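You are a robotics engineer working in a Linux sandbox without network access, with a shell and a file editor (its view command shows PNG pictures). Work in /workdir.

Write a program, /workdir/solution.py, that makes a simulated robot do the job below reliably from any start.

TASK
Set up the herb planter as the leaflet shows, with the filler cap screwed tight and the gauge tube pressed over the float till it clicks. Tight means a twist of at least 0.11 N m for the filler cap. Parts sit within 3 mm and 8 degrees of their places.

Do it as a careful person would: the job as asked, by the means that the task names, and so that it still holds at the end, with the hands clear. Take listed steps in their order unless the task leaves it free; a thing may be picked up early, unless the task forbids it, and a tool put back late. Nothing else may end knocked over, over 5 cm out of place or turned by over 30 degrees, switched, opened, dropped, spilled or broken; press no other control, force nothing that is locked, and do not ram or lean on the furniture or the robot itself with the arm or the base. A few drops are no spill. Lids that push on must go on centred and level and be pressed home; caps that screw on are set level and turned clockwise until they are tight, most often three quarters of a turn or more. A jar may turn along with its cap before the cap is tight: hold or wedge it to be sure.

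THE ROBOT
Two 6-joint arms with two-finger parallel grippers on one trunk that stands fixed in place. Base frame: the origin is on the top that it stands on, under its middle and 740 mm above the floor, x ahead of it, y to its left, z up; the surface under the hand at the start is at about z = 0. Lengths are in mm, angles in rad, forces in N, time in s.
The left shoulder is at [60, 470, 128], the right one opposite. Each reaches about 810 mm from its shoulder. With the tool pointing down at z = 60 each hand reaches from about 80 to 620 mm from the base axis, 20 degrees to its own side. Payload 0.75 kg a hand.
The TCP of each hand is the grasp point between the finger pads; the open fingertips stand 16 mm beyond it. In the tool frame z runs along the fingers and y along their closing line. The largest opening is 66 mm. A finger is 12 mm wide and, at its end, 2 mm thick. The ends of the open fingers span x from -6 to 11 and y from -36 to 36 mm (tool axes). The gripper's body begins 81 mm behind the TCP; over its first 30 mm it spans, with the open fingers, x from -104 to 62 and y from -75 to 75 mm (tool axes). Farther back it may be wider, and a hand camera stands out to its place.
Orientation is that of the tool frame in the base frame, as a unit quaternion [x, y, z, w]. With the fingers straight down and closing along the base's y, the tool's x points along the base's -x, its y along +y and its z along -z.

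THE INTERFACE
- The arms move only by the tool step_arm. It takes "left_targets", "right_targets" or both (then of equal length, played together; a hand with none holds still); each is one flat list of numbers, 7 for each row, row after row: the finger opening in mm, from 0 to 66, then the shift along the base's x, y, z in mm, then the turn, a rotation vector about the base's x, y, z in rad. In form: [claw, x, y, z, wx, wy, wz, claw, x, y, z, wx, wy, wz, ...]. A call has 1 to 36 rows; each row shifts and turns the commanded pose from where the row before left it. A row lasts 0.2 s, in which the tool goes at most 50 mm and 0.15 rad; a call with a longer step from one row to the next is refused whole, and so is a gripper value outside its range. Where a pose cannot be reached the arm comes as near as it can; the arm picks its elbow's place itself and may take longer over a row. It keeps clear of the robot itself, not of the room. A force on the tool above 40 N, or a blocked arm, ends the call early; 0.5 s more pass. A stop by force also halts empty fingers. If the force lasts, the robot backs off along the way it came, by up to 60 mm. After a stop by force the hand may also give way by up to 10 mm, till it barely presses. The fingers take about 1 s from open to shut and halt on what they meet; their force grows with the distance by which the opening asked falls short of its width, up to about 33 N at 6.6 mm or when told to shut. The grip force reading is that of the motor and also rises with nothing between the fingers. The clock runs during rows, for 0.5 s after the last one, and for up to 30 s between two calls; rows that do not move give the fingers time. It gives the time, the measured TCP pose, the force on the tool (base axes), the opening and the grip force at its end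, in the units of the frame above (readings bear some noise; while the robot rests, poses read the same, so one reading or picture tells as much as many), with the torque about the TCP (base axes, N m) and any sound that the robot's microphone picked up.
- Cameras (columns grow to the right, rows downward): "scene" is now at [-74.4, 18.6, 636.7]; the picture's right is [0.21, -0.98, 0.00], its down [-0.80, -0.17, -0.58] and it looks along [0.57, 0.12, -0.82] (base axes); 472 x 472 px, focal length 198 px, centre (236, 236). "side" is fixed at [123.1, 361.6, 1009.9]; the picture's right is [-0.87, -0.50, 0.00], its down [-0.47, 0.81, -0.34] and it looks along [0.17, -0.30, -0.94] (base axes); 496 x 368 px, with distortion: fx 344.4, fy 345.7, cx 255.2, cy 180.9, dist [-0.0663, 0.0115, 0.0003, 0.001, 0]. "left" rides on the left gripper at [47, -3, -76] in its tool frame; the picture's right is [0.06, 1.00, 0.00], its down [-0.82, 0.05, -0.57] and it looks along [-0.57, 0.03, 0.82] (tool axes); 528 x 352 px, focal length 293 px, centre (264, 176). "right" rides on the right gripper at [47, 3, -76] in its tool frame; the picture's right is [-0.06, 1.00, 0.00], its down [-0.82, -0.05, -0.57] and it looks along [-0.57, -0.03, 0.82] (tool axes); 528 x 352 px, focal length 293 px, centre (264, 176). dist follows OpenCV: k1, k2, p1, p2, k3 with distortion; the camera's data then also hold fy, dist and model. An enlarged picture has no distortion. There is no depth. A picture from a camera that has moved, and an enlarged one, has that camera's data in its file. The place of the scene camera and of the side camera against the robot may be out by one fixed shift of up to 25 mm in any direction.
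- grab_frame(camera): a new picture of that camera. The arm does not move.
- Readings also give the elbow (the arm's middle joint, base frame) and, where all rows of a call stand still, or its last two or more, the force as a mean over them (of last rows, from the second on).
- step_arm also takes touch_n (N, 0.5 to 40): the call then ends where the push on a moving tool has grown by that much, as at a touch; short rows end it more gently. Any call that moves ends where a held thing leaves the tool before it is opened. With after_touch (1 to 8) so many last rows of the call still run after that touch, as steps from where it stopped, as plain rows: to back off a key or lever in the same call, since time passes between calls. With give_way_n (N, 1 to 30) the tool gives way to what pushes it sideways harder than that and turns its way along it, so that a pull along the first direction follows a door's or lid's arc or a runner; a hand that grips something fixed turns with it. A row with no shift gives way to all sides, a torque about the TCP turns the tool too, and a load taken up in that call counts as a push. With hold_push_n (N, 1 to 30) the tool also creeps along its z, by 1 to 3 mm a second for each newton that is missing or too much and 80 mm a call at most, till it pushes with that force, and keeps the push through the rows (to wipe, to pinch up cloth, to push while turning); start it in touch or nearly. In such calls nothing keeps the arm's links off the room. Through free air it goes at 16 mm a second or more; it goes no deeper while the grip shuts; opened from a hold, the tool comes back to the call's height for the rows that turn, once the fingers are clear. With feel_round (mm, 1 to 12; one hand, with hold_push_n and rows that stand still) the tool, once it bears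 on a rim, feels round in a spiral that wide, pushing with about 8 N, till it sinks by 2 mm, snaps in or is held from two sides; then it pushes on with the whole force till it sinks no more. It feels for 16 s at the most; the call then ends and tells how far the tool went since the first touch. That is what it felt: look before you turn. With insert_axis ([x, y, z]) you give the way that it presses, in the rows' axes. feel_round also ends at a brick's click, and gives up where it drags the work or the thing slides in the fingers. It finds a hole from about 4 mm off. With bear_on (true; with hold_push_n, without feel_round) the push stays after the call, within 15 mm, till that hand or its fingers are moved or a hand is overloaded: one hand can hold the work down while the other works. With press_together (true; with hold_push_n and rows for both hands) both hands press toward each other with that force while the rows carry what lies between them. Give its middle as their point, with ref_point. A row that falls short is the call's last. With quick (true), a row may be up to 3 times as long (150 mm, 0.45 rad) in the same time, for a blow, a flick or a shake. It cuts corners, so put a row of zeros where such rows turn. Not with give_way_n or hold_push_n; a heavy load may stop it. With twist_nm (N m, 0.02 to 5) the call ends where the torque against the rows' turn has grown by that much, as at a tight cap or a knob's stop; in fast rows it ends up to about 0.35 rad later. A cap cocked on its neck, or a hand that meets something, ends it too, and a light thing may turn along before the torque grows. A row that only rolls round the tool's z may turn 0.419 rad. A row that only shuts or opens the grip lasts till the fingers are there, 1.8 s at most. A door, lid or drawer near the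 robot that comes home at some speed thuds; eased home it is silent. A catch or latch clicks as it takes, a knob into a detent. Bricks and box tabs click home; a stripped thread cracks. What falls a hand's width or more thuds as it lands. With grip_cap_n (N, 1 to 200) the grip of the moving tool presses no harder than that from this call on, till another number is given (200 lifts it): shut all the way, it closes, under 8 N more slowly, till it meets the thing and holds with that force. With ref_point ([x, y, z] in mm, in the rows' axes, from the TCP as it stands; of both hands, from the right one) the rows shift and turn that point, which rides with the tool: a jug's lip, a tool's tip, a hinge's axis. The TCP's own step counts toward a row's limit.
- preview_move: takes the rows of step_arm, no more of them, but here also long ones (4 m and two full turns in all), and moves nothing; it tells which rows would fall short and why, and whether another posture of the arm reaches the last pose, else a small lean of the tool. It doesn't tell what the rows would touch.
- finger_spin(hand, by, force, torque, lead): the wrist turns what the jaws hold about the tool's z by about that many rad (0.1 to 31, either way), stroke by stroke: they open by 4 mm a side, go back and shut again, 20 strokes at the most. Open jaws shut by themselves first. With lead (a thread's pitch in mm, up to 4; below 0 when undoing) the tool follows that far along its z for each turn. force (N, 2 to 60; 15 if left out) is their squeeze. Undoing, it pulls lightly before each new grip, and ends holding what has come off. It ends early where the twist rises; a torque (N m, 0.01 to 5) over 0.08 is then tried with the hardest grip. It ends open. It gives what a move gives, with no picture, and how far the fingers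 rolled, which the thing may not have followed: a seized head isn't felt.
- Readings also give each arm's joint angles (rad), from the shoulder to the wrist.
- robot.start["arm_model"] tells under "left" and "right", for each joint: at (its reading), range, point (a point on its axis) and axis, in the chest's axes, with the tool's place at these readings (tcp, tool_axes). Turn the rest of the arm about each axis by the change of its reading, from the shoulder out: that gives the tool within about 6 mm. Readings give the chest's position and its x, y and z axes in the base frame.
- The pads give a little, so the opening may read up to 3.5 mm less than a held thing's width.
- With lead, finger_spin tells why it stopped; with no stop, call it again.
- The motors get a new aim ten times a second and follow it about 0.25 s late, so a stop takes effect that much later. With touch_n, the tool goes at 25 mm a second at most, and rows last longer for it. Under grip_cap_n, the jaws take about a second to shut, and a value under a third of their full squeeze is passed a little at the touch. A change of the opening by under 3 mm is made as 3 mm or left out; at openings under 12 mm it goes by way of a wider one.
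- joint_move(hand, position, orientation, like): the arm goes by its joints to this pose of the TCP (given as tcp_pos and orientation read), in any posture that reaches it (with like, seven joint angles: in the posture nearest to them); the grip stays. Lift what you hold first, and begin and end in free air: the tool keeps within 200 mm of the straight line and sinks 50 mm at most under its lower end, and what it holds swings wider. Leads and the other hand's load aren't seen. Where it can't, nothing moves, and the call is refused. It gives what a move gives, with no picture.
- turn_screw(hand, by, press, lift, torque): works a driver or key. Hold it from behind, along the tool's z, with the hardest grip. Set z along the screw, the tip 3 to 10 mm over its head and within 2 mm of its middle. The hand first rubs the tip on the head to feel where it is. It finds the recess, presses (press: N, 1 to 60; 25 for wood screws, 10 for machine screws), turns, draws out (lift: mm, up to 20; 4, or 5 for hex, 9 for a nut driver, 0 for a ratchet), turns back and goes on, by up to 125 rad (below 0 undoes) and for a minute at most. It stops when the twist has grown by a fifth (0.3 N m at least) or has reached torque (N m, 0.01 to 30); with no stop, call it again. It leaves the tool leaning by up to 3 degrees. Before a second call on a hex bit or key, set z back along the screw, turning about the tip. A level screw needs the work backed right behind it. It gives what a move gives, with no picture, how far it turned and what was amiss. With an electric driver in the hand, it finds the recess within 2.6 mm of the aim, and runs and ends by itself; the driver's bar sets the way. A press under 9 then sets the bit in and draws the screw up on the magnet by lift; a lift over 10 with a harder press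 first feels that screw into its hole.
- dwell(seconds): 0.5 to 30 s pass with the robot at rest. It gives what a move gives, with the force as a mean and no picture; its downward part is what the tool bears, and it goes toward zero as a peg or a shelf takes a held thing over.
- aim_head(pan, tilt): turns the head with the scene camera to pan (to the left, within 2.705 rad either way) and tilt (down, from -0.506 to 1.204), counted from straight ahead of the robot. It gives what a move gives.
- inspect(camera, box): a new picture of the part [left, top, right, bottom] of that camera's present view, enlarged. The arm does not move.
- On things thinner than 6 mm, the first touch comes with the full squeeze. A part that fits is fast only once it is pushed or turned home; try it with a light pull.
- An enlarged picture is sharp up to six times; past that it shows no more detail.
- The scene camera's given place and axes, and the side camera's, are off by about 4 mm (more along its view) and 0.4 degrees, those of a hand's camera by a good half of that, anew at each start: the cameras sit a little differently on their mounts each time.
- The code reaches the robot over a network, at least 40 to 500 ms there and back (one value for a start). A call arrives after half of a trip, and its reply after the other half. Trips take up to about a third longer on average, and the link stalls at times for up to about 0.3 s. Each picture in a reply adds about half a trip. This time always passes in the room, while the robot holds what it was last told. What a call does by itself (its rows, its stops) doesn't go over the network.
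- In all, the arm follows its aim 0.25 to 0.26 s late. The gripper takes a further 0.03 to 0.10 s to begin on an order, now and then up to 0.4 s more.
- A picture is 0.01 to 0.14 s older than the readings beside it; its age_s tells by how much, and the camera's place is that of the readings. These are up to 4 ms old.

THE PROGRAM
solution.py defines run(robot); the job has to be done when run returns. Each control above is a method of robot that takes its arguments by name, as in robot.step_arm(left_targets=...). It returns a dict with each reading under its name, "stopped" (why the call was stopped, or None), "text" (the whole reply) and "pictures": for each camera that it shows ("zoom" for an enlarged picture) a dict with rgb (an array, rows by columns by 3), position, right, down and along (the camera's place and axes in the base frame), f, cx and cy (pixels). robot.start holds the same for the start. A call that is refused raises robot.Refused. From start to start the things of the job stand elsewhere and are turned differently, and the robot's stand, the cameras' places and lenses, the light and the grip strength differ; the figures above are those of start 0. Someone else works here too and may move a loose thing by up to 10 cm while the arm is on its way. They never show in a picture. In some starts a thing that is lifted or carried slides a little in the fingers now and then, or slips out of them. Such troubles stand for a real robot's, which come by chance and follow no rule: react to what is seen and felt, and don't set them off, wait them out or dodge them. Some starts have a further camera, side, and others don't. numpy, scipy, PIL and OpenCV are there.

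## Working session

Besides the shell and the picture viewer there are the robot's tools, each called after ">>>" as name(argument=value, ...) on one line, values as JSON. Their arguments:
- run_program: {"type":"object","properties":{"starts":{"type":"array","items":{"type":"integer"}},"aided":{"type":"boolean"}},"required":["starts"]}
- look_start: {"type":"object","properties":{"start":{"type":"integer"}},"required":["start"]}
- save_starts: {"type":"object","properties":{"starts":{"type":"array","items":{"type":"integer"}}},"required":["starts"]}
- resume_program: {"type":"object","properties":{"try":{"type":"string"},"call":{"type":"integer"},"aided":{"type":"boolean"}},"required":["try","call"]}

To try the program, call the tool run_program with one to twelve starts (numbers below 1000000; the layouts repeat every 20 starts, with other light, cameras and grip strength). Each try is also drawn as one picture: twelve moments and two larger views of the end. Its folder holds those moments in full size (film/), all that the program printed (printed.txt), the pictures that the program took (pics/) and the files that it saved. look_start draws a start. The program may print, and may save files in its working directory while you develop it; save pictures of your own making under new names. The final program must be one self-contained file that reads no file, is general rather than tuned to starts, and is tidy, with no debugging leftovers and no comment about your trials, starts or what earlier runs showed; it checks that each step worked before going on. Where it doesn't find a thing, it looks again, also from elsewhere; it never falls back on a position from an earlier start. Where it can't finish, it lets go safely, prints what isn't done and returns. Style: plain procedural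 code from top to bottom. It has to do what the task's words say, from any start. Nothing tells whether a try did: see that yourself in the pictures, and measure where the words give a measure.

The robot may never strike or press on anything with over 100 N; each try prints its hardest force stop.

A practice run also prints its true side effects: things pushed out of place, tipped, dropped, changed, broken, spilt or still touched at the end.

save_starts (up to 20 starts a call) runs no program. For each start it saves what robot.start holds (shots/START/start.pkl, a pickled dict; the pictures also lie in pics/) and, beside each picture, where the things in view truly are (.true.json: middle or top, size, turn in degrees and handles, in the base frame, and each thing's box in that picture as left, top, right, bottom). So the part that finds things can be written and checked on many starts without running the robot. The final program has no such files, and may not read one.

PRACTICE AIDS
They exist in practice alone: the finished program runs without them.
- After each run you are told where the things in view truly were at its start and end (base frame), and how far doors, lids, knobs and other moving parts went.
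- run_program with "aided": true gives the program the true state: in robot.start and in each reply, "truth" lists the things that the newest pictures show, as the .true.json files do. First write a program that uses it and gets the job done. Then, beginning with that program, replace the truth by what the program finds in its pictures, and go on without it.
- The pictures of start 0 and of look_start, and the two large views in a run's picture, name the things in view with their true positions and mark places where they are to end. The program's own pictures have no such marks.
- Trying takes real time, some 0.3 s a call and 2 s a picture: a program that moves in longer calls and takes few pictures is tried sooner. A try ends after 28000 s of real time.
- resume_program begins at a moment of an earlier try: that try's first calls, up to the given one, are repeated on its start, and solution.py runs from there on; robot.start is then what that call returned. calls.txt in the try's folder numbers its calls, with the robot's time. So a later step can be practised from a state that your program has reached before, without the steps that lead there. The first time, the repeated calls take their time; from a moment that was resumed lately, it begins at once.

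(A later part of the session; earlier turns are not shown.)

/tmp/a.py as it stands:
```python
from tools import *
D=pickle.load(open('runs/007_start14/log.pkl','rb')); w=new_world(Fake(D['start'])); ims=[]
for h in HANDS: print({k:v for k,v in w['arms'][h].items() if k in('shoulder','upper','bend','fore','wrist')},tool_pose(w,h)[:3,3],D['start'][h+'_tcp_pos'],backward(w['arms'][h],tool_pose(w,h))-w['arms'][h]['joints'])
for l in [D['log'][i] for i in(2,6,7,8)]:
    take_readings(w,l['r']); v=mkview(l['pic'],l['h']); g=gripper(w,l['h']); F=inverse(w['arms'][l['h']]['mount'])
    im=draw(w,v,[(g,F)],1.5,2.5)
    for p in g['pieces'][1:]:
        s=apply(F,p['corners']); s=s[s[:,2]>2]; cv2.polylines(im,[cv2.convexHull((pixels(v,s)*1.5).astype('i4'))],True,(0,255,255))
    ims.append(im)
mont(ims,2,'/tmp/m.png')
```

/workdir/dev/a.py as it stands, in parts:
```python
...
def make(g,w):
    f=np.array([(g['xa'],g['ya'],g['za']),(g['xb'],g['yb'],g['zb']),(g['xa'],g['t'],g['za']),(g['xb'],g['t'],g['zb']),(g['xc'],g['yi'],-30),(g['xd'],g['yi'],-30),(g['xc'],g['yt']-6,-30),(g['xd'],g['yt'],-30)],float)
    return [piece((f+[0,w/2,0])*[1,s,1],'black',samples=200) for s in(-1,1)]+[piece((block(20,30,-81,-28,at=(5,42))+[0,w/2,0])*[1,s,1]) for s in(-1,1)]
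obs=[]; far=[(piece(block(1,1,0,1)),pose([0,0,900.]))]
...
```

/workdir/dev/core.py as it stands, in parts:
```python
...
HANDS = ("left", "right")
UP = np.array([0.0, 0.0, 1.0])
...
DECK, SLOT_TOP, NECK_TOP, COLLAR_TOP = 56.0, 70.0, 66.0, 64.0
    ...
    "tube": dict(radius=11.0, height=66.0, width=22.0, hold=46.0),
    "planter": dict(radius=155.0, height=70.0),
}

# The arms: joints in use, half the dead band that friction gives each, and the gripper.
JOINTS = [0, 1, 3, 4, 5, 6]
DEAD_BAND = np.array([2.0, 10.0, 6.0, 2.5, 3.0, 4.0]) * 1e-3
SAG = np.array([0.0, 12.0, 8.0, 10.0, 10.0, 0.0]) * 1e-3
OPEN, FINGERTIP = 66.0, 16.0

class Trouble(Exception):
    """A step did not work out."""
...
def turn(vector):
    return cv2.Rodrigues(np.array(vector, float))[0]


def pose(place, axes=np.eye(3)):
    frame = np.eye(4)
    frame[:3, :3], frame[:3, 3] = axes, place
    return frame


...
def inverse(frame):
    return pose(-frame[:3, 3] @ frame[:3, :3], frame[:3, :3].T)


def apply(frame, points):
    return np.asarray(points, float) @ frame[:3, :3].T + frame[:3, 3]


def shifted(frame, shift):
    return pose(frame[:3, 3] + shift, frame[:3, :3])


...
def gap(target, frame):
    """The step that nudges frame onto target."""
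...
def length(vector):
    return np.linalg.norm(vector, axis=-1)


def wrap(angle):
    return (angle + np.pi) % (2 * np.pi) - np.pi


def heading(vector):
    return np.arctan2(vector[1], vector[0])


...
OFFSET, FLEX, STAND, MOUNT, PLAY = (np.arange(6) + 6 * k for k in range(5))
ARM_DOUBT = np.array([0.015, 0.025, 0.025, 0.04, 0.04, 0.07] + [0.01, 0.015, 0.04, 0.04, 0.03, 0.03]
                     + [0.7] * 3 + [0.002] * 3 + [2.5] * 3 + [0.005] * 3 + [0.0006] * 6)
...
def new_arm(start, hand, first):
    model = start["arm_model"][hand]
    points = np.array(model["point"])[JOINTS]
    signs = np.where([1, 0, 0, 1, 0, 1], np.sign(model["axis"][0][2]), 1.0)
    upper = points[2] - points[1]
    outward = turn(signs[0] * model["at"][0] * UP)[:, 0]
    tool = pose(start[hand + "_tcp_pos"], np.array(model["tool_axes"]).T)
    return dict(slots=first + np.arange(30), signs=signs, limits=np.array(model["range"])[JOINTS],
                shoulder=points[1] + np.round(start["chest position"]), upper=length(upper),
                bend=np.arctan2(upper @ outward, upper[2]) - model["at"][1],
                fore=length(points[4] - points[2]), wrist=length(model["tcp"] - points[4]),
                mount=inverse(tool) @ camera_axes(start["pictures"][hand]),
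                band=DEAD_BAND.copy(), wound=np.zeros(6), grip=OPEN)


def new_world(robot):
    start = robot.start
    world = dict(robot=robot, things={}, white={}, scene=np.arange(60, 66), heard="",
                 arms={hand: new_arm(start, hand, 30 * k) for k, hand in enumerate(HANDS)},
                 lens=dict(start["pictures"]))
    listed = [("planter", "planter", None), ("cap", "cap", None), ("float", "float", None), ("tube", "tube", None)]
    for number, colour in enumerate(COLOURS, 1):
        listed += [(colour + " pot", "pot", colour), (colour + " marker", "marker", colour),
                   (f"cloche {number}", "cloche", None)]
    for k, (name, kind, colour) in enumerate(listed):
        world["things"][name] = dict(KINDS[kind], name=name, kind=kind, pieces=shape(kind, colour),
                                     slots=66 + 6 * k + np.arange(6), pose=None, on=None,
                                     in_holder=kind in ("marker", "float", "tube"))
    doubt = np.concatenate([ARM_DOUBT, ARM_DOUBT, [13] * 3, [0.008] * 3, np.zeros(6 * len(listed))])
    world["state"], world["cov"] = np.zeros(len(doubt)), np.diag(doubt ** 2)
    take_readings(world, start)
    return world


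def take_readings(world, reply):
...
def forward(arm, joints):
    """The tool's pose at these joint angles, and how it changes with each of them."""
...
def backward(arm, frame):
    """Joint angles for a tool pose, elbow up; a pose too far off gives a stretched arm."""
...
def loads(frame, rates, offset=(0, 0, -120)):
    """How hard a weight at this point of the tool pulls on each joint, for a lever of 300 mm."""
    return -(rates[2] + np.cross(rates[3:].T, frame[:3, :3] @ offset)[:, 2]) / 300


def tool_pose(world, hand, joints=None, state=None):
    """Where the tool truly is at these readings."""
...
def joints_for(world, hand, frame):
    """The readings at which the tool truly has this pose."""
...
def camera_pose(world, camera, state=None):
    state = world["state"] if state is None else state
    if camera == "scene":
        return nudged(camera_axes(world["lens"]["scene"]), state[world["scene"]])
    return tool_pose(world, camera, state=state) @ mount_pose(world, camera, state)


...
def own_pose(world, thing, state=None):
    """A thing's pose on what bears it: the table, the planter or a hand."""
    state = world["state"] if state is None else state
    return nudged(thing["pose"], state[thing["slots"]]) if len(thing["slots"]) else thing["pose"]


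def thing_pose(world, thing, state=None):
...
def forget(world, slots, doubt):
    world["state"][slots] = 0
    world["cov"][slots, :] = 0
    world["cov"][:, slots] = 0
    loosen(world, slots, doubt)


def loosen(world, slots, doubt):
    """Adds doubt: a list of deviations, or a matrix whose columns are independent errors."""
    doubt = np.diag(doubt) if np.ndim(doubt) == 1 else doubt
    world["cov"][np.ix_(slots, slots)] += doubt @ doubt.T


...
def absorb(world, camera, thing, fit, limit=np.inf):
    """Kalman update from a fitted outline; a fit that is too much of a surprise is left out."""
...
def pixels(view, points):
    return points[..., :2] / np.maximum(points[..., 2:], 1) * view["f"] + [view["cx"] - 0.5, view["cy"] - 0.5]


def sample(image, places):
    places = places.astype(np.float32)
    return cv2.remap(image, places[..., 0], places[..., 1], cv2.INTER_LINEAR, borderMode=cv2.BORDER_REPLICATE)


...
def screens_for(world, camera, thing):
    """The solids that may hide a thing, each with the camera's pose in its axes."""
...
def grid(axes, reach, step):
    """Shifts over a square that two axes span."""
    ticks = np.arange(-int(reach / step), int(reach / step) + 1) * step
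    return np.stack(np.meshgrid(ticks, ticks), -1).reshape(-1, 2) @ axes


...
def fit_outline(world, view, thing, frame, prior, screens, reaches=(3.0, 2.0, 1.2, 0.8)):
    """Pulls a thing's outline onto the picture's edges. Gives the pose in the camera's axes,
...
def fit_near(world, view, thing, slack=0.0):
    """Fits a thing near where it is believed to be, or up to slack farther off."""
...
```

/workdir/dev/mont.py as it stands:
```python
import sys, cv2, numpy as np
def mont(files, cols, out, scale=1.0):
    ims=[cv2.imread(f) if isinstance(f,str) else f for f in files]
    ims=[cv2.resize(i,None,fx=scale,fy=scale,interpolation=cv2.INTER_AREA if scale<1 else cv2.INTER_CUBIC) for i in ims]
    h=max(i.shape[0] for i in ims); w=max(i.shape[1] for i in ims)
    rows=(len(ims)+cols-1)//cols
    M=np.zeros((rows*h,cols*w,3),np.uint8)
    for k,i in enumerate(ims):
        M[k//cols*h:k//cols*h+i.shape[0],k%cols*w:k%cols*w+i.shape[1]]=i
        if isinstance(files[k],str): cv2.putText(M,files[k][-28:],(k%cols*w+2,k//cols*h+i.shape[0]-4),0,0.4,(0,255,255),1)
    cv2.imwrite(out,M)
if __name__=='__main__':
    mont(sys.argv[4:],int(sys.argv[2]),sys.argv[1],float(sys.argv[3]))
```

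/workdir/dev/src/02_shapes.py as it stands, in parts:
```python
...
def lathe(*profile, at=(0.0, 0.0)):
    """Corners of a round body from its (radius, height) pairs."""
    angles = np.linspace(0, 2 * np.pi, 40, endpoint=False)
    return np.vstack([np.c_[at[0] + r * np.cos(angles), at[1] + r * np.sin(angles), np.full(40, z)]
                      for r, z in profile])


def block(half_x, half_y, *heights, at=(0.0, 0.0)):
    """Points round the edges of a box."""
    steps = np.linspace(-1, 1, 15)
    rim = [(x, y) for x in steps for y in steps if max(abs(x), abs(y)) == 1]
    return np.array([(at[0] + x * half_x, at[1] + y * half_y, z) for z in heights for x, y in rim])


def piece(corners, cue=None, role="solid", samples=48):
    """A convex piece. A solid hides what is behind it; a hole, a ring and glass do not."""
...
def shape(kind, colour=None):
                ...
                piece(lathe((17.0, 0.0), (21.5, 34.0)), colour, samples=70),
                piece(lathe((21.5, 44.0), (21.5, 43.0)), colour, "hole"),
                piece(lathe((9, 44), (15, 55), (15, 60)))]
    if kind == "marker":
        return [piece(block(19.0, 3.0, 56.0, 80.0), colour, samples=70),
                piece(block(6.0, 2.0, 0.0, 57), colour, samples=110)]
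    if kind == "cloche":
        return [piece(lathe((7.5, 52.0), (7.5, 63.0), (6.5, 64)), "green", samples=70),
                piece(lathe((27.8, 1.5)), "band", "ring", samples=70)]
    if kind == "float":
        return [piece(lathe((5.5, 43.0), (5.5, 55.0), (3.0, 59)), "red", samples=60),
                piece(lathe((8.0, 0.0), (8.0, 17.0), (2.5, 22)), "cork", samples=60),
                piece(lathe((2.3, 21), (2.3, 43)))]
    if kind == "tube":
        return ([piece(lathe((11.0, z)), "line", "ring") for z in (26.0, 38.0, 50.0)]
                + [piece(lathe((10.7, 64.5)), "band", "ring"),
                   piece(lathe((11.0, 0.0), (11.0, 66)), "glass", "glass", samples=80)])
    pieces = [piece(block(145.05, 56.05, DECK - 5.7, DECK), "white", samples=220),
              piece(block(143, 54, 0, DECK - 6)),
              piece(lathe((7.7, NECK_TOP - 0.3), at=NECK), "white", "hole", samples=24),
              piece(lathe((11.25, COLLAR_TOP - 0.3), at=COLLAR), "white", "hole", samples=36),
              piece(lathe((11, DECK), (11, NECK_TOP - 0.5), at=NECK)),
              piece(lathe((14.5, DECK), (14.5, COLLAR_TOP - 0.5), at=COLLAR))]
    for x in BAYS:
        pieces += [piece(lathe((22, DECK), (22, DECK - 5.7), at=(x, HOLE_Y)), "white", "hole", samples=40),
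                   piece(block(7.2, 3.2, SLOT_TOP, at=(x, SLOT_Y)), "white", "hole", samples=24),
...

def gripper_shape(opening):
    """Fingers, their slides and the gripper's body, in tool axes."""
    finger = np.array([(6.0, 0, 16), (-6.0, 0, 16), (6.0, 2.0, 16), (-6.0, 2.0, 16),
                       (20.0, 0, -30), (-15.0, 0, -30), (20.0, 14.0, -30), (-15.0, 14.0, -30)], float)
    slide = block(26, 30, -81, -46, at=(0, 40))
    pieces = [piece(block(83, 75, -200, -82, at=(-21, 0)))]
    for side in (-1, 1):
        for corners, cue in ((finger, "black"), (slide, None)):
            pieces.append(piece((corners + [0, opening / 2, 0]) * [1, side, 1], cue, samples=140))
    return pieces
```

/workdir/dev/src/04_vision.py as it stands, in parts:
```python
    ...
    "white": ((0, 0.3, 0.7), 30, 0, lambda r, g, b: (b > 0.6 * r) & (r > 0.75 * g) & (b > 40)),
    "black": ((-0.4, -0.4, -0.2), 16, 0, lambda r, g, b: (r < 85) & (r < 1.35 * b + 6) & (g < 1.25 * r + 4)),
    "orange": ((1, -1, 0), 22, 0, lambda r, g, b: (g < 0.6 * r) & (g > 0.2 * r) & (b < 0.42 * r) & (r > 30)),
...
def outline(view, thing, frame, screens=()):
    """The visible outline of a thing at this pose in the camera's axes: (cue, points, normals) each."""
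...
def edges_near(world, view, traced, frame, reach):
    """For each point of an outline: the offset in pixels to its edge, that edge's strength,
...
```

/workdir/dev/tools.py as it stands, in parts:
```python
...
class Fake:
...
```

View /tmp/m.png

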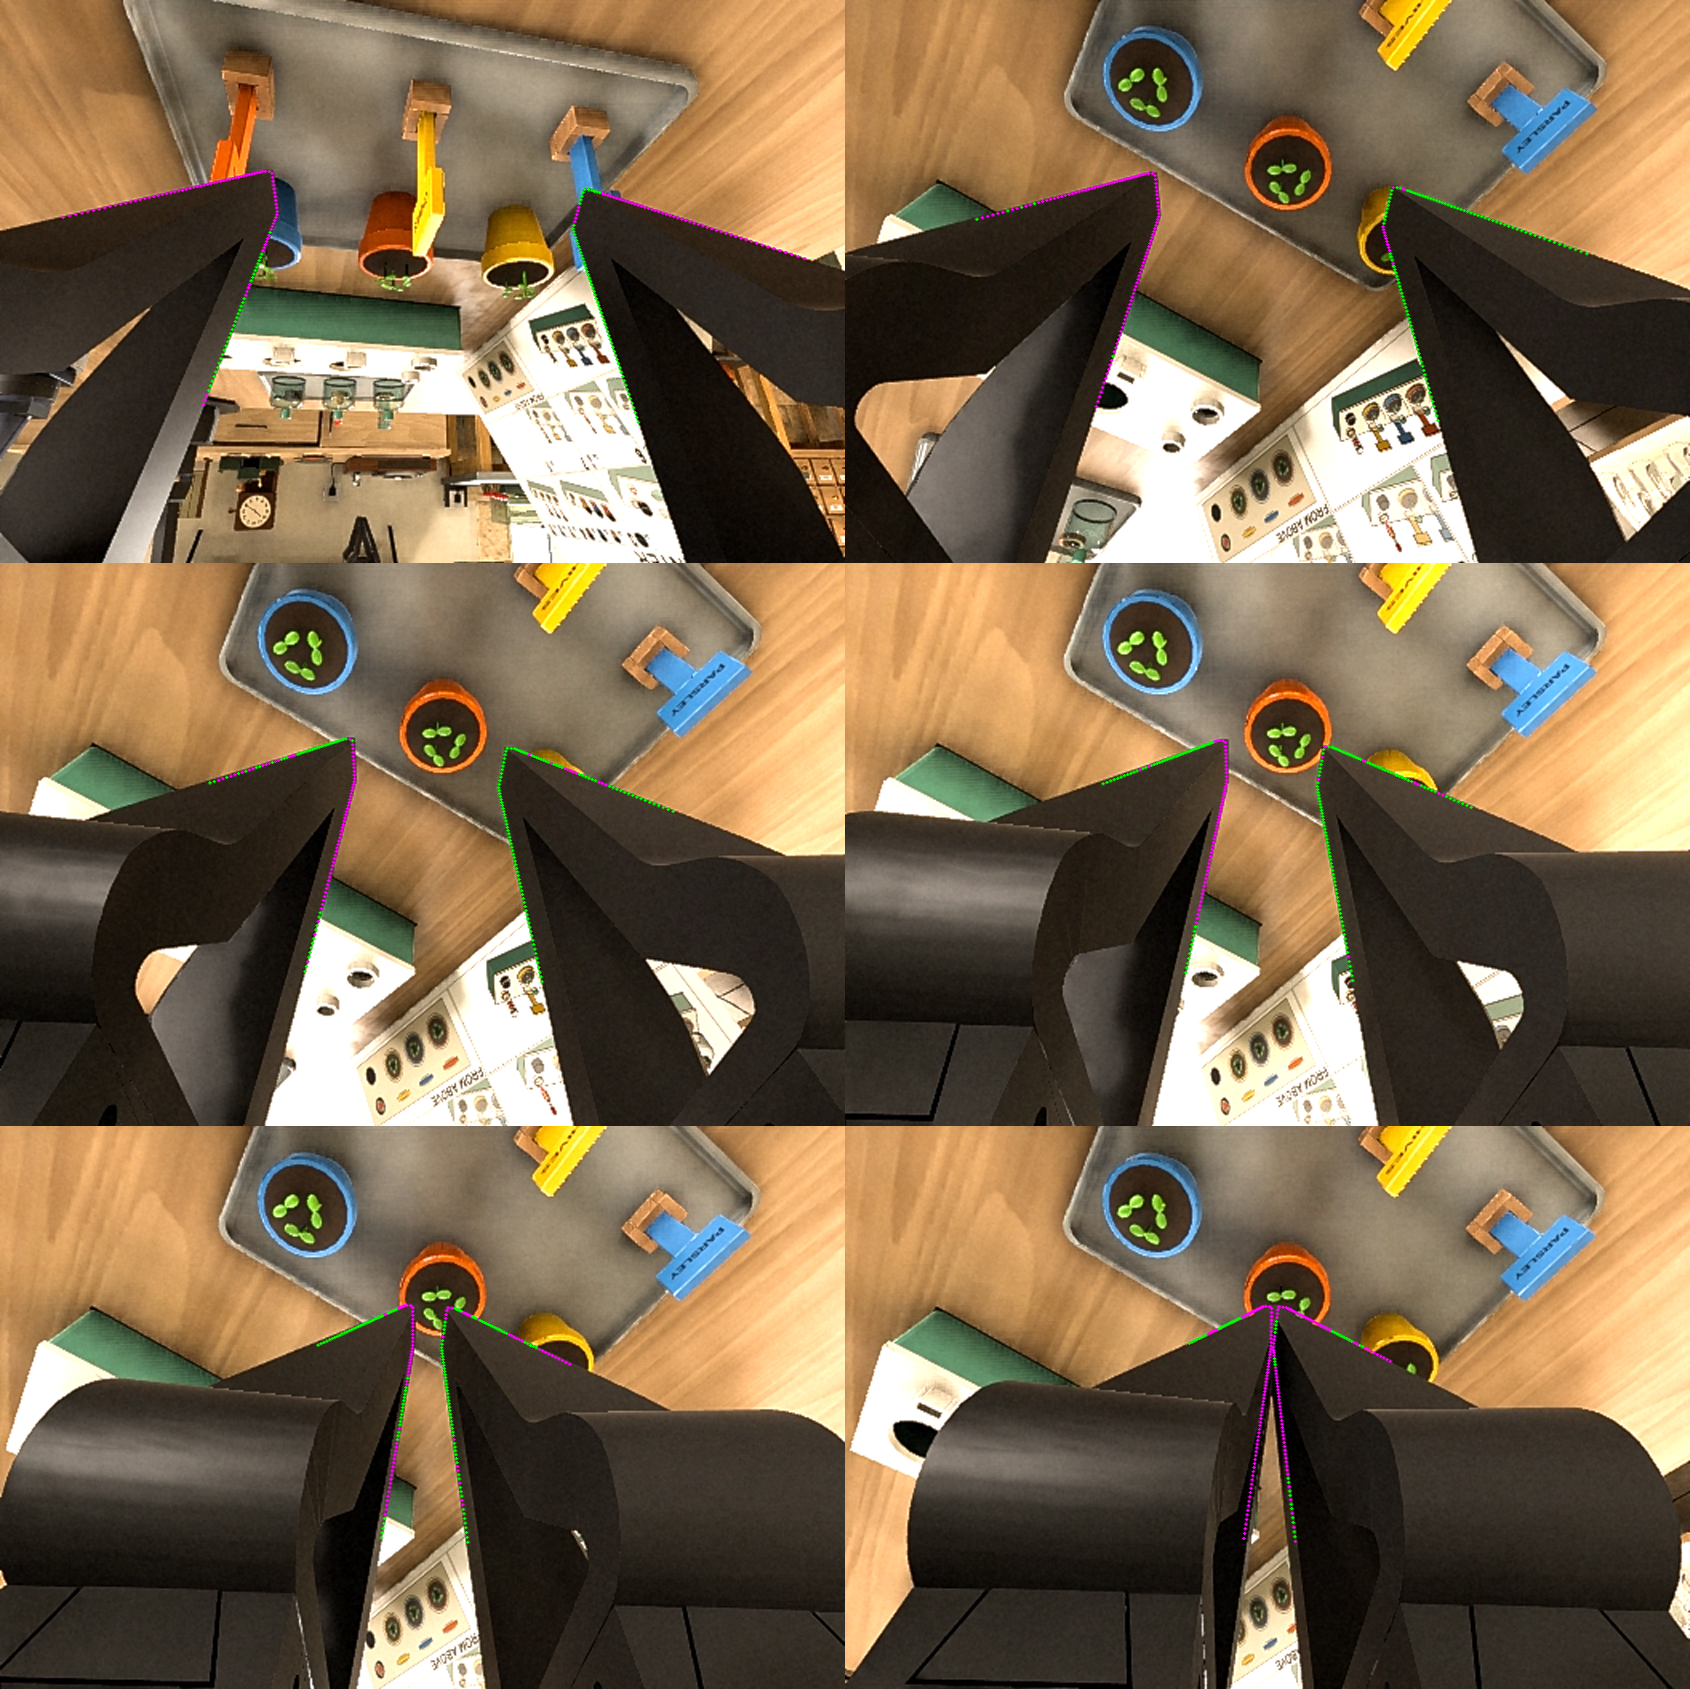

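```bash
cd /workdir && cat >> dev/a.py <<'E'
for o in obs[40:]+obs[:8]:
    th=dict(o['thing'],pieces=make(G,o['arg'])); tr=outline(o['view'],th,o['frame'],far); P=tr[0][1]; N=tr[0][2]
    off,st,_,sc=edges_near(w,o['view'],tr,o['frame'],1.5)
    out=[]
    for s in(-1,1):
        side=P[:,1]*s>0
        for m in (N[:,1]<-.7, (N[:,1]>-.7)&(P[:,2]>16), (N[:,1]>-.7)&(P[:,2]<15)&(P[:,2]>-5),(N[:,1]>-.7)&(P[:,2]<-5)):
            m=m&side; g=m&(st>.35)
            out.append(f'{np.median(off[g]/sc[g]) if g.any() else 9:5.2f}({g.sum():2d}/{m.sum():2d})')
    print(o['h'][0],'%4.1f'%o['arg'],*out)
E
sed -i 's/(r < 85) & (r < 1.35 \* b + 6) & (g < 1.25 \* r + 4)/(r < 85) \& (r < 1.45 * b + 10) \& (g < 1.25 * r + 4)/' dev/src/04_vision.py; cat dev/src/*.py > dev/core.py; python3 dev/a.py
```

```text
53 support 0.91 xa=6.84(0.35) xb=-2.51(0.35) za=17.04(0.39) zb=16.10(0.36) ya=0.38(0.06) yb=-0.02(0.03) t=2.08(0.08) xc=16.90(0.36) xd=-19.38(0.38) yi=4.65(0.06) yt=26.51(0.31)
53 support 0.91 xa=6.89(0.35) xb=-2.47(0.35) za=17.06(0.39) zb=16.15(0.36) ya=0.36(0.06) yb=-0.03(0.03) t=2.05(0.08) xc=16.89(0.36) xd=-19.37(0.38) yi=4.66(0.06) yt=26.76(0.31)
53 support 0.91 xa=6.90(0.35) xb=-2.47(0.35) za=17.06(0.39) zb=16.15(0.36) ya=0.36(0.06) yb=-0.03(0.03) t=2.05(0.08) xc=16.88(0.36) xd=-19.37(0.38) yi=4.67(0.06) yt=26.77(0.31)
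[0.03 0.54 0.06 0.29 0.02 1.41] [1.8  1.22 2.35 3.53 1.84 4.27]
[[ 1.74 -0.91 -0.87 -3.16 -2.37 -2.62 66.    0.97]
 [ 1.74 -0.91 -0.87 -3.16 -2.37 -2.62 66.    0.98]
 [ 1.74 -0.91 -0.87 -3.16 -2.37 -2.62 66.    0.97]
 [ 1.74 -0.91 -0.87 -3.16 -2.37 -2.62 66.    0.98]
 [ 1.74 -0.91 -0.87 -3.16 -2.37 -2.62 66.    0.67]
 [ 1.74 -0.91 -0.87 -3.16 -2.37 -2.62 49.9   0.9 ]
 [ 1.74 -0.91 -0.87 -3.16 -2.37 -2.62 31.9   0.97]
 [ 1.74 -0.91 -0.87 -3.16 -2.37 -2.62 19.9   0.94]
 [ 1.74 -0.91 -0.87 -3.16 -2.37 -2.62  6.    0.78]
 [ 1.74 -0.91 -0.87 -3.16 -2.37 -2.62  0.    0.07]
 [-3.1   0.66 -1.21  6.96  1.42  6.44 66.    1.  ]
 [-3.1   0.66 -1.21  6.96  1.42  6.44 66.    0.56]
 [-3.1   0.66 -1.21  6.96  1.42  6.44 66.    0.79]]
l 66.0 -0.00(51/52)  0.02(11/11)  0.06(25/25) -0.04(26/26) -0.00(53/53) -0.00(12/12) -0.02(25/25)  0.02(25/25)
l 66.0  0.02(52/52)  0.03(11/11)  0.04(25/25) -0.02(26/26)  0.08(51/53)  0.03(12/12)  0.04(25/25)  0.03(24/25)
l 66.0  0.03(48/52) -0.05(11/11) -0.04(25/25)  0.01(26/26)  0.03(53/53) -0.04(11/12)  0.02(25/25) -0.04(25/25)
l 66.0  0.01(49/52)  0.00(11/11) -0.02(25/25)  0.03(26/26) -0.13(53/53) -0.03(12/12)  0.02(25/25) -0.04(25/25)
l 66.0 -0.24(47/52)  0.26( 3/11)  0.13(16/25)  0.06(24/26) -0.24(47/53) -0.00(10/12) -0.01(25/25) -0.05(25/25)
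l 49.9 -0.01(49/51) -0.07(11/11) -0.05(24/25) -0.02(22/26)  0.04(52/52) -0.04(11/12)  0.01(17/25) -0.07(25/25)
l 31.9  0.01(49/49)  0.10(11/11) -0.09(25/25) -0.06(24/26)  0.02(49/50)  0.10(12/12)  0.04(25/25) -0.03(25/25)
l 19.9  0.07(47/47)  0.16(11/11) -0.07(25/25) -0.03(23/26) -0.01(48/49)  0.02(12/12)  0.00(25/25) -0.03(25/25)
l  6.0  0.08(42/44)  0.26( 8/11) -0.04(25/25) -1.18(26/26) -0.02(29/47)  0.12( 9/12) -0.04(25/25) -0.01(25/25)
l  0.0 -0.39(34/42)  1.41( 1/ 5)  1.00(11/23)  1.03(25/26) -0.48(32/46)  0.04( 3/ 6)  0.93(23/24)  1.10(25/25)
r 66.0 -0.02(53/53) -0.00(11/11) -0.05(25/25) -0.08(26/26) -0.03(52/52)  0.01(12/12) -0.04(25/25) -0.06(25/25)
r 66.0 -0.05(22/53)  0.15( 9/11)  0.09(25/25)  0.00(26/26)  0.37(14/52)  0.11( 9/12)  0.06(25/25)  0.01(22/25)
r 66.0 -0.28(16/53)  0.10(11/11) -0.05(25/25) -0.03(26/26)  0.03(52/52)  0.03(11/12)  0.01(25/25) -0.02(25/25)
l 65.9  0.02(48/51) -0.06(11/11)  0.03(25/25) -0.01(26/26)  0.00(50/52) -0.06(12/12)  0.05(25/25) -0.02(25/25)
r 65.9 -0.00(53/53)  0.01(11/11) -0.00(25/25) -0.01(26/26) -0.00(51/52)  0.05(12/12) -0.05(25/25)  0.04(25/25)
l 65.9  0.01(48/52) -0.08(11/11)  0.06(25/25) -0.01(26/26)  0.00(42/53) -0.05(12/12)  0.04(25/25) -0.01(25/25)
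r 65.9 -0.01(53/53)  0.02(11/11)  0.01(25/25) -0.00(26/26)  0.01(51/51)  0.00(12/12)  0.01(25/25) -0.01(25/25)
l 65.9  0.02(50/52) -0.05(11/11)  0.03(25/25) -0.00(26/26) -0.01(37/52) -0.06(12/12)  0.02(12/25)  0.00(25/25)
r 65.9 -0.01(53/53) -0.03(11/11)  0.01(25/25)  0.01(26/26)  0.01(51/52) -0.04(12/12) -0.05(25/25)  0.09(25/25)
l 65.9 -0.01(50/52) -0.06(11/11)  0.00(25/25)  0.02(25/26) -0.00(49/52) -0.02(12/12)  0.03(23/25) -0.02(18/25)
r 65.9 -0.01(53/53)  0.02(11/11)  0.02(25/25) -0.03(26/26)  0.01(51/52) -0.01(12/12)  0.03(25/25) -0.02(25/25)
```

```bash
cd /workdir
cat > dev/a.py <<'E'
from tools import *
for s in (8,12):
    D=pickle.load(open(f'runs/006_start{s}/log.pkl','rb')); w=new_world(Fake(D['start']))
    if s==8: print(w['arms']['left']['limits'].T,w['arms']['left']['signs'],w['arms']['right']['signs'], D['log'][0]['cmd'], D['log'][0]['r'].get('text'))
    for h in HANDS:
        X=[];T=[];L=[]
        for l in D['log']:
            if l['h']!=h: continue
            take_readings(w,l['r']); a=w['arms'][h]; F,J=forward(a,a['joints'])
            c=l['cmd']; C=c if np.shape(c[0])==(4,) else pose(c[0],c[1])
            X.append(wrap(backward(a,C)-a['joints'])); T.append(J[:3].T@l['r'][h+'_wrist_force']/1e3+J[3:].T@l['r'][h+'_moment']); L.append(loads(F,J))
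        X,T,L=map(np.array,(X,T,L))
        if not len(X): continue
        print(s,h,len(X),'tau range',T.min(0),T.max(0))
        for j in range(6):
            A=np.c_[T[:,j],L[:,j],np.ones(len(X))]; k=np.abs(X).max(1)<.06; c=np.linalg.lstsq(A[k],X[k,j]*1e3,rcond=1e-3)[0]; print('  j',j,'mrad/Nm, sag, const',c,'rms',np.std(A[k]@c-X[k,j]*1e3).round(2))
for s in range(20):
    T=json.load(open(f'shots/{s}/pics/000_scene.true.json')); T=T['things'] if isinstance(T,dict) else T
    print(s,[(t['centre'],t['size'],t['yaw']) for t in T if 'leaflet' in t['name']],[(t['centre'][:2],t['yaw']) for t in T if t['name']=='herb planter'])
E
python3 dev/a.py
```

```text
[[-3.05 -1.82  0.03 -3.05 -1.83 -3.05]
 [ 3.05  1.22  3.11  3.05  2.2   3.05]] [-1.  1.  1. -1.  1. -1.] [1. 1. 1. 1. 1. 1.] [ 1.12 -0.01  1.82 -0.26  1.24  1.27] time_s: 4.4
left_tcp_pos: [263.5, 160.7, 167.3]
left_orientation: [-0.036, 0.99, 0.008, 0.138]
left_wrist_force: [1.2, -0.1, 1.4]
left_moment: [0.06, 0.01, -0.01]
left_width: 65.9
left_grip_force: 0.1
left_joint angles: [1.127, -0.012, 0.0, 1.817, -0.274, 1.251, 1.276]
left_elbow: [84.2, 420.0, 428.9]
right_tcp_pos: [363.1, -331.8, 233.7]
right_orientation: [-0.002, 1.0, -0.004, -0.006]
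right_wrist_force: [1.0, 0.1, -0.1]
right_moment: [-0.01, 0.04, -0.02]
right_width: 65.9
right_grip_force: 0.1
right_joint angles: [0.429, -0.077, 0.0, 1.642, -0.002, 1.592, 0.426]
right_elbow: [93.0, -454.9, 432.0]
left joints allow a turn about the tool's z of: [4.189, -1.745]
chest position: [-0.0, -0.3, 128.0]
chest axes: [[1.0, 0.0, 0.0], [0.0, 1.0, 0.0], [0.0, 0.0, 1.0]]
head pan, tilt: [0.192, 0.995]
8 left 37 tau range [-0.65 -0.43 -1.35 -0.24 -1.27 -0.05] [0.41 0.73 1.3  0.29 1.11 0.06]
  j 0 mrad/Nm, sag, const [0. 0. 0.] rms nan
  j 1 mrad/Nm, sag, const [0. 0. 0.] rms nan
  j 2 mrad/Nm, sag, const [0. 0. 0.] rms nan
  j 3 mrad/Nm, sag, const [0. 0. 0.] rms nan
  j 4 mrad/Nm, sag, const [0. 0. 0.] rms nan
  j 5 mrad/Nm, sag, const [0. 0. 0.] rms nan
8 right 13 tau range [-0.65 -0.48 -1.29 -0.21 -1.25 -0.03] [0.72 0.84 1.66 0.18 1.24 0.03]
  j 0 mrad/Nm, sag, const [0. 0. 0.] rms nan
  j 1 mrad/Nm, sag, const [0. 0. 0.] rms nan
  j 2 mrad/Nm, sag, const [0. 0. 0.] rms nan
  j 3 mrad/Nm, sag, const [0. 0. 0.] rms nan
  j 4 mrad/Nm, sag, const [0. 0. 0.] rms nan
  j 5 mrad/Nm, sag, const [0. 0. 0.] rms nan
12 left 37 tau range [-0.41 -0.79 -1.34 -0.21 -0.9  -0.06] [0.67 0.86 1.43 0.33 1.08 0.05]
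  j 0 mrad/Nm, sag, const [0. 0. 0.] rms nan
  j 1 mrad/Nm, sag, const [0. 0. 0.] rms nan
  j 2 mrad/Nm, sag, const [0. 0. 0.] rms nan
  j 3 mrad/Nm, sag, const [0. 0. 0.] rms nan
  j 4 mrad/Nm, sag, const [0. 0. 0.] rms nan
  j 5 mrad/Nm, sag, const [0. 0. 0.] rms nan
12 right 13 tau range [-0.51 -0.62 -1.5  -0.17 -1.31 -0.03] [0.37 0.46 1.1  0.07 0.99 0.03]
  j 0 mrad/Nm, sag, const [0. 0. 0.] rms nan
  j 1 mrad/Nm, sag, const [0. 0. 0.] rms nan
  j 2 mrad/Nm, sag, const [0. 0. 0.] rms nan
  j 3 mrad/Nm, sag, const [0. 0. 0.] rms nan
  j 4 mrad/Nm, sag, const [0. 0. 0.] rms nan
  j 5 mrad/Nm, sag, const [0. 0. 0.] rms nan
0 [([629.0, 114.0, 133.0], [420.0, 193.0, 265.0], -90.0)] [([397.0, 97.0], 109.0)]
1 [([621.0, 96.0, 133.0], [420.0, 193.0, 265.0], -90.0)] [([370.0, 114.0], -96.0)]
2 [([630.0, 100.0, 133.0], [420.0, 193.0, 265.0], -90.0)] [([363.0, 149.0], 163.0)]
3 [([621.0, 138.0, 133.0], [420.0, 193.0, 265.0], -88.0)] [([387.0, 110.0], -98.0)]
4 [([615.0, 164.0, 133.0], [420.0, 193.0, 265.0], -88.0)] [([296.0, 159.0], -162.0)]
5 [] [([291.0, 127.0], -7.0)]
6 [] [([348.0, 116.0], -86.0)]
7 [([610.0, 122.0, 133.0], [420.0, 193.0, 265.0], -89.0)] [([293.0, 181.0], -2.0)]
8 [([582.0, 101.0, 133.0], [420.0, 193.0, 265.0], -90.0)] [([312.0, 92.0], -83.0)]
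9 [([635.0, 19.0, 133.0], [420.0, 193.0, 265.0], -89.0)] [([381.0, 84.0], -92.0)]
10 [([626.0, 96.0, 133.0], [420.0, 193.0, 265.0], -93.0)] [([369.0, 110.0], -104.0)]
11 [([575.0, 133.0, 133.0], [420.0, 193.0, 265.0], -92.0)] [([326.0, 110.0], -76.0)]
12 [] [([334.0, 60.0], -79.0)]
13 [] [([345.0, 120.0], 10.0)]
14 [([633.0, 117.0, 133.0], [420.0, 193.0, 265.0], -90.0)] [([322.0, 120.0], -4.0)]
15 [([625.0, 71.0, 133.0], [420.0, 193.0, 265.0], -92.0)] [([349.0, 167.0], 180.0)]
16 [([634.0, 135.0, 133.0], [420.0, 193.0, 265.0], -91.0)] [([370.0, 99.0], -177.0)]
17 [] [([378.0, 80.0], -102.0)]
18 [] [([332.0, -4.0], -97.0)]
19 [] [([426.0, 94.0], 80.0)]
numpy/_core/_methods.py:222: RuntimeWarning: Degrees of freedom <= 0 for slice
  ret = _var(a, axis=axis, dtype=dtype, out=out, ddof=ddof,
numpy/_core/_methods.py:180: RuntimeWarning: invalid value encountered in divide
  arrmean = um.true_divide(arrmean, div, out=arrmean,
numpy/_core/_methods.py:214: RuntimeWarning: invalid value encountered in scalar divide
  ret = ret.dtype.type(ret / rcount)
```

```bash
cd /workdir && cat > dev/a.py <<'E'
from tools import *
for s in (8,12):
    D=pickle.load(open(f'runs/006_start{s}/log.pkl','rb')); w=new_world(Fake(D['start']))
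    for h in HANDS:
        X=[];T=[];L=[]
        for l in D['log']:
            if l['h']!=h: continue
            take_readings(w,l['r']); a=w['arms'][h]; F,J=forward(a,a['joints'])
            X.append(wrap(l['cmd']*a['signs']-a['joints'])); T.append(J[:3].T@l['r'][h+'_wrist_force']/1e3+J[3:].T@l['r'][h+'_moment']); L.append(loads(F,J))
        X,T,L=map(np.array,(X,T,L))
        print(s,h,len(X))
        for j in range(6):
            A=np.c_[T[:,j],L[:,j],np.ones(len(X))]; k=np.abs(X).max(1)<.08; c=np.linalg.lstsq(A[k],X[k,j]*1e3,rcond=1e-3)[0]; print('  j',j,'mrad/Nm, sag, const',c,'rms',np.std(A[k]@c-X[k,j]*1e3).round(2),'|wound| pct',np.percentile(np.abs(X[k,j]*1e3-A[k,1:]@c[1:]),[10,50,90]))
E
python3 dev/a.py
```

```text
8 left 37
  j 0 mrad/Nm, sag, const [-1.26  0.   -2.07] rms 6.34 |wound| pct [ 1.57  5.65 10.17]
  j 1 mrad/Nm, sag, const [ 15.67 -27.88  16.32] rms 14.52 |wound| pct [ 2.79 12.05 26.08]
  j 2 mrad/Nm, sag, const [ -1.73  84.06 -62.42] rms 17.81 |wound| pct [ 2.72 12.33 23.75]
  j 3 mrad/Nm, sag, const [-13.44 -99.01  -3.56] rms 12.78 |wound| pct [ 3.11  9.24 20.61]
  j 4 mrad/Nm, sag, const [  -3.53 -205.74  -22.95] rms 17.3 |wound| pct [ 2.67 13.43 27.66]
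  j 5 mrad/Nm, sag, const [-3.81  0.   -0.58] rms 6.55 |wound| pct [ 0.72  4.79 11.05]
8 right 13
  j 0 mrad/Nm, sag, const [-3.57  0.    0.08] rms 3.77 |wound| pct [2.09 3.56 5.73]
  j 1 mrad/Nm, sag, const [  6.86 -19.51  10.49] rms 12.94 |wound| pct [ 1.38  5.34 20.71]
  j 2 mrad/Nm, sag, const [  5.3   55.08 -43.22] rms 20.18 |wound| pct [ 3.3  18.31 32.34]
  j 3 mrad/Nm, sag, const [38.37 39.69 -0.55] rms 8.88 |wound| pct [ 2.47  7.87 13.35]
  j 4 mrad/Nm, sag, const [-13.07 -83.49 -15.48] rms 20.01 |wound| pct [ 2.65 22.78 33.93]
  j 5 mrad/Nm, sag, const [65.12  0.    3.35] rms 5.39 |wound| pct [ 1.01  3.43 10.22]
12 left 37
  j 0 mrad/Nm, sag, const [ 2.12  0.   -2.87] rms 6.12 |wound| pct [1.3  4.3  9.72]
  j 1 mrad/Nm, sag, const [ 9.48 -5.78 -3.44] rms 14.54 |wound| pct [ 1.71 10.55 25.92]
  j 2 mrad/Nm, sag, const [  -0.28  140.47 -135.98] rms 18.76 |wound| pct [ 3.03 13.83 28.5 ]
  j 3 mrad/Nm, sag, const [ -46.87 -169.99    0.66] rms 11.53 |wound| pct [ 2.64 10.22 19.04]
  j 4 mrad/Nm, sag, const [  -6.4  -227.67  -14.46] rms 17.68 |wound| pct [ 2.48 13.36 27.77]
  j 5 mrad/Nm, sag, const [-55.42   0.    -5.03] rms 7.55 |wound| pct [ 0.89  5.71 12.44]
12 right 13
  j 0 mrad/Nm, sag, const [-2.07  0.   -0.22] rms 4.16 |wound| pct [0.6  2.67 7.13]
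  j 1 mrad/Nm, sag, const [  5.65   2.71 -17.84] rms 12.98 |wound| pct [ 3.04  9.96 21.52]
  j 2 mrad/Nm, sag, const [  -0.83  198.21 -202.31] rms 13.33 |wound| pct [ 3.44 10.55 21.98]
  j 3 mrad/Nm, sag, const [-44.78 -28.65   0.94] rms 10.32 |wound| pct [ 3.77  9.79 15.15]
  j 4 mrad/Nm, sag, const [  -4.8  -283.94    3.24] rms 14.72 |wound| pct [ 2.84 13.64 20.15]
  j 5 mrad/Nm, sag, const [-50.08  -0.     1.59] rms 4.88 |wound| pct [0.62 3.69 6.93]
```

```bash
cd /workdir && python3 - <<'E'
s=open('dev/src/02_shapes.py').read()
s=s[:s.index('def gripper_shape')]+'''def gripper_shape(opening):
    """Fingers, their slides and the gripper's body, in tool axes."""
    finger = np.array([(6.9, 0.36, 17.06), (-2.47, -0.03, 16.15), (6.9, 2.05, 17.06), (-2.47, 2.05, 16.15),
                       (16.88, 4.67, -30), (-19.37, 4.67, -30), (16.88, 20.8, -30), (-19.37, 26.77, -30)])
    root = block(22, 13, -81, -29, at=(-1, 18))
    slide = block(21, 18, -81, -36, at=(6, 24))
    pieces = [piece(block(83, 75, -200, -82, at=(-21, 0)))]
    for side in (-1, 1):
        for corners, cue in ((finger, "black"), (root, None), (slide, None)):
            pieces.append(piece((corners + [0, opening / 2, 0]) * [1, side, 1], cue, samples=140))
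    return pieces


'''
s=s.replace('''    pieces = [piece(block(145.05''','''    if kind == "leaflet":
        sheet = [(depth + 0.51 * z, y, z) for depth in (0, 2) for y in np.linspace(-210, 210, 22)
                 for z in np.linspace(1, 265, 14)]
        return [piece(np.array(sheet), "white", samples=200)]
    pieces = [piece(block(145.05''')
s=s.replace('''                piece(lathe((27.8, 1.5)), "band", "ring", samples=70)]''','''                piece(lathe((27.8, 1.5)), "band", "ring", samples=70),
                piece(lathe((28, 15), (28, 34), (24, 45), (15, 51)), role="glass")]''')
open('dev/src/02_shapes.py','w').write(s)
s=open('dev/src/01_head.py').read()
s=s.replace('''    "planter": dict(radius=155.0, height=70.0),
''','''    "planter": dict(radius=155.0, height=70.0),
    "leaflet": dict(radius=250.0, height=265.0),
''')
s=s.replace('''OPEN, FINGERTIP''','''STIFFNESS = np.array([43.0, 265.0, 227.0, 10.0, 37.0, 10.0]) * 1e3
OPEN, FINGERTIP''')
open('dev/src/01_head.py','w').write(s)
s=open('dev/src/03_state.py').read()
s=s.replace('''    listed = [("planter", "planter", None), ("cap", "cap", None), ("float", "float", None), ("tube", "tube", None)]''','''    listed = [(kind, kind, None) for kind in ("planter", "leaflet", "cap", "float", "tube")]''')
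open('dev/src/03_state.py','w').write(s)
E
cat > dev/src/05_motion.py <<'E'
# ---------------------------------------------------------------- moving

def command(world, control, **arguments):
    """Calls a control of the robot, takes in its readings and tells why it stopped, if it did."""
    before = {hand: arm["joints"] for hand, arm in world["arms"].items()}
    take_readings(world, getattr(world["robot"], control)(**arguments))
    for hand, arm in world["arms"].items():
        moved = np.abs(arm["joints"] - before[hand])
        forget(world, arm["slots"][PLAY[moved > 0.0007]], ARM_DOUBT[PLAY[moved > 0.0007]])
        loosen(world, arm["slots"][OFFSET], [0.0008 * min(moved.max(), 1)] * 6)
    world["heard"] += world["reply"]["text"]
    return world["reply"]["stopped"]


def aim_for(arm, joints, push):
    """The pose to ask for so that the joints rest here against friction, sag and a push downward."""
    frame, rates = forward(arm, joints)
    return forward(arm, joints + arm["wound"] - SAG * loads(frame, rates) - push * rates[2] / STIFFNESS)[0]


def drive(world, hand, path, push=0.0, **options):
    """Takes the joints along a path, a row for each point, while the push goes over to a new value."""
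    arm = world["arms"][hand]
    anchor, aim, rows = arm["joints"], aim_for(arm, arm["joints"], arm["push"]), []
    for joints, arm["push"] in zip(path, np.linspace(arm["push"], push, len(path) + 1)[1:]):
        moving = np.abs(joints - anchor) > 0.0008
        arm["wound"] = np.where(moving, arm["band"] * np.sign(joints - anchor), arm["wound"])
        anchor = np.where(moving, joints, anchor)
        aim, before = aim_for(arm, anchor, arm["push"]), aim
        step = gap(aim, before)
        parts = int(max(length(step[:3]) / 49, length(step[3:]) / 0.148)) + 1
        rows += [[arm["grip"], *(step / parts)]] * parts
    for first in range(0, len(rows), 36):
        stopped = command(world, "step_arm", **{hand + "_targets": np.ravel(rows[first:first + 36]).tolist()}, **options)
        if stopped:
            return stopped
    return None


def joint_room(arm, joints):
    """How far the joints are from their limits and the elbow from being stretched."""
    return min((joints - arm["limits"][:, 0]).min(), (arm["limits"][:, 1] - joints).min(),
               joints[2] - arm["bend"] - 0.3, joints[4] - 0.2)


def line(world, hand, frame, pace=36.0, **options):
    """Moves the tool straight to a pose, by up to pace mm a row, with a soft start and end."""
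    arm = world["arms"][hand]
    first, last, wound = arm["joints"], joints_for(world, hand, frame), arm["wound"]
    if joint_room(arm, last) < -0.05:
        raise Trouble(f"the {hand} hand does not reach there")
    begin, end = forward(arm, first)[0], forward(arm, last)[0]
    step = gap(end, begin)
    count = int(max(length(step[:3]) / pace, length(step[3:]) / 0.125, np.abs(last - first).max() / 0.14)) + 2
    speeds = np.minimum(np.minimum(np.arange(1, count + 1) / 2, np.arange(count, 0, -1) / 3), 1)
    path = [backward(arm, pose(begin[:3, 3] + share * step[:3], forward(arm, first + share * (last - first))[0][:3, :3]))
            for share in np.cumsum(speeds) / speeds.sum()]
    stopped = drive(world, hand, path, **options)
    if stopped:
        raise Trouble(stopped)
    return np.where(wound * arm["wound"] < 0, (last - arm["joints"]) * np.sign(arm["wound"]), 0)


def settle(world, hand, frame, point=(0, 0, FINGERTIP), within=0.5):
    """Corrects the tool in free air till a point of it is in place, and learns the joints' friction."""
    arm = world["arms"][hand]
    for _ in range(5):
        here = tool_pose(world, hand)
        if length((apply(frame, point) - apply(here, point)) * [1, 1, 0.5]) < within and length(gap(frame, here)[3:]) < 0.012:
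            break
        shortfall = line(world, hand, frame)
        arm["band"] = np.clip(arm["band"] + 0.15 * np.clip(shortfall, -0.006, 0.006), 0.3 * DEAD_BAND, 2.5 * DEAD_BAND)
        arm["wound"] = arm["band"] * np.sign(arm["wound"])


def set_grip(world, hand, opening, force=200):
    world["arms"][hand]["grip"] = float(min(opening, OPEN))
    drive(world, hand, [world["arms"][hand]["joints"]], world["arms"][hand]["push"], grip_cap_n=force)


def held_by(world, hand):
    return next((thing for thing in world["things"].values() if thing["on"] == hand), None)


def within_reach(arm, frame):
    """The pose, drawn in toward the shoulder as far as the arm needs."""
    reach = frame[:3, 3] - arm["wrist"] * frame[:3, 2] - arm["shoulder"]
    most = np.sqrt((0.965 * (arm["upper"] + arm["fore"])) ** 2 - reach[2] ** 2)
    return shifted(frame, reach * [1, 1, 0] * min(most / length(reach[:2]) - 1, 0))


def raised(world, hand, frame, below):
    """The pose lifted till all that hangs so far below the TCP passes over the things on the table."""
    tops = [thing_pose(world, thing)[2, 3] + thing["height"] for thing in world["things"].values()
            if thing["pose"] is not None and thing["on"] not in HANDS and thing["kind"] != "leaflet"]
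    return within_reach(world["arms"][hand], shifted(frame, UP * max(max(tops + [90]) + 22 + below - frame[2, 3], 0)))


def travel(world, hand, frame):
    """Moves up, across and down to a pose."""
    load = held_by(world, hand)
    below = length(own_pose(world, load)[:3, 3]) if load else FINGERTIP
    stops = [raised(world, hand, tool_pose(world, hand), below), raised(world, hand, frame, below), frame]
    for stop in stops:
        if length(gap(stop, tool_pose(world, hand)) * [1, 1, 1, 100, 100, 100]) > 8:
            line(world, hand, stop)


def tool_axes(yaw, tilt):
    """Fingers down, the camera looking toward the heading yaw, and the fingers tilted that way."""
    return turn(yaw * UP) @ np.diag([-1.0, 1, -1]) @ turn([0, -tilt, 0])


def park(world, hand):
    """Takes an empty hand aside, to where its camera watches the planter."""
    side = np.sign(world["arms"][hand]["shoulder"][1])
    planter = world["things"]["planter"]
    middle = np.array([350.0, 140 * side, 0]) if planter["pose"] is None else thing_pose(world, planter)[:3, 3]
    place = np.array([340, middle[1] + 400 * side, 250])
    travel(world, hand, pose(place, tool_axes(heading(middle - place), 0.5)))
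    if world["arms"][hand]["grip"] < OPEN:
        set_grip(world, hand, OPEN)


E
sed -i 's/wound=np.zeros(6), grip=OPEN)/wound=np.zeros(6), push=0.0, grip=OPEN)/' dev/src/03_state.py
cat > dev/src/06_find.py <<'E'
# ---------------------------------------------------------------- finding things

def borne_out(fit, share=0.55):
    return fit is not None and fit["support"] > share and fit["count"] > 18


def middle_of(world, thing):
    return apply(thing_pose(world, thing), UP * thing["height"] / 2)


def balance(world, view, fit):
    """Takes a camera's colour cast and brightness from the planter's white deck."""
    spots = np.array([(x, y, DECK) for x in range(-135, 90, 5) for y in (-48, 16)], float)
    colours = sample(view["rgb"].astype(np.float32), pixels(view, apply(fit["frame"], spots))[None])[0]
    world["white"][view["camera"]] = np.percentile(colours, 65, axis=0).astype(np.float32) / [165, 160, 150]
    view["cues"].clear()


def see(world, view, thing, slack=0.0):
    """Updates what is known from a thing's outline in a picture; tells whether it showed there."""
    camera = view["camera"]
    fit = fit_near(world, view, thing, slack)
    if not borne_out(fit):
        return False
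    if thing["kind"] == "planter" and camera not in world["white"]:
        balance(world, view, fit)
    if absorb(world, camera, thing, fit, 30):
        return True
    if not borne_out(fit, 0.65) or thing["kind"] == "gripper":
        return False
    loosen(world, thing["slots"], [6, 6, 0, 0, 0, 0.05] if thing["on"] is None else [4, 4, 4, 0.08, 0.08, 0.08])
    if camera in HANDS:
        loosen(world, world["arms"][camera]["slots"][OFFSET], [0.002] * 6)
    fit = fit_near(world, view, thing, slack)
    return borne_out(fit) and absorb(world, camera, thing, fit, 60)


def free_of_things(world, thing, places):
    """How much room a thing would have at each of these places on the table."""
    room = np.full(len(places), 1e3)
    for other in world["things"].values():
        if other is not thing and other["pose"] is not None and other["on"] is None:
            local = apply(inverse(thing_pose(world, other)), places)[:, :2]
            middle, half = FOOTPRINTS.get(other["kind"], (0, 0))
            distance = length(np.maximum(np.abs(local - middle) - half, 0))
            room = np.minimum(room, distance - (0 if other["kind"] in FOOTPRINTS else other["radius"]))
    return room


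def scan(world, view, thing, rests, middle, reach):
    """The best fit of a thing, resting in one of these ways, within reach of a point on the table."""
    eye = camera_pose(world, view["camera"])
    step = 8.0 if thing["kind"] in FOOTPRINTS else 2.0
    cell = grid(np.eye(3)[:2], 25 * step, step)
    tried = []
    for place in grid(np.eye(3)[:2], reach + 25 * step, 50 * step) + [*middle[:2], 0]:
        shifts = cell[(free_of_things(world, thing, place + cell) > 3) & (np.abs((place + cell)[:, :2] - middle[:2]) < reach).all(1)]
        if len(shifts):
            tried += [slide(world, view, thing, inverse(eye) @ shifted(rest, place), shifts @ eye[:3, :3], step)
                      for rest in rests]
    axes = np.kron(np.eye(2), eye[:3, :3])
    prior = axes.T @ np.diag([3 * step, 3 * step, 8, 0.015, 0.015, 0.2]) ** 2 @ axes
    screens = screens_for(world, view["camera"], thing)
    reaches = (2.0 * step, 1.5 * step, step, 0.6 * step, 1.5, 0.8)
    fits = [fit_outline(world, view, thing, frame, prior, screens, reaches)
            for score, frame in sorted(tried, key=lambda pair: -pair[0])[:6] if score > 0.1]
    return max(filter(borne_out, fits), key=lambda fit: fit["support"] * fit["count"], default=None)


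E
python3 - <<'E'
s=open('/workdir/dev/src/01_head.py').read()
s=s.replace('''
# The arms:''','''FOOTPRINTS = {"planter": ((0, 0), (145, 56)), "leaflet": ((400, 0), (400, 210))}

# The arms:''')
open('/workdir/dev/src/01_head.py','w').write(s)
E
cat dev/src/*.py > dev/core.py
cat >> dev/tools.py <<'E'
def loadpic(path):
    j=json.load(open(path.replace('.png','.json'))); j['rgb']=cv2.imread(path)[:,:,::-1].copy(); return j
def truths(s):
    out={}
    for f in glob.glob(f'/workdir/shots/{s}/pics/*.true.json'):
        T=json.load(open(f)); T=T['things'] if isinstance(T,dict) else T
        for t in T: out[(t['name'],*t['centre'])]=t
    return list(out.values())
E
cat runs/008_start2/pics/003_zoom.json
```

```text
{"position": [-67.9, 20.8, 644.8], "right": [0.2208, -0.9753, 0.0], "down": [-0.742, -0.168, -0.6489], "along": [0.6329, 0.1433, -0.7608], "f": 820.1, "cx": 233.7, "cy": 169.6, "age_s": 0.124}
```

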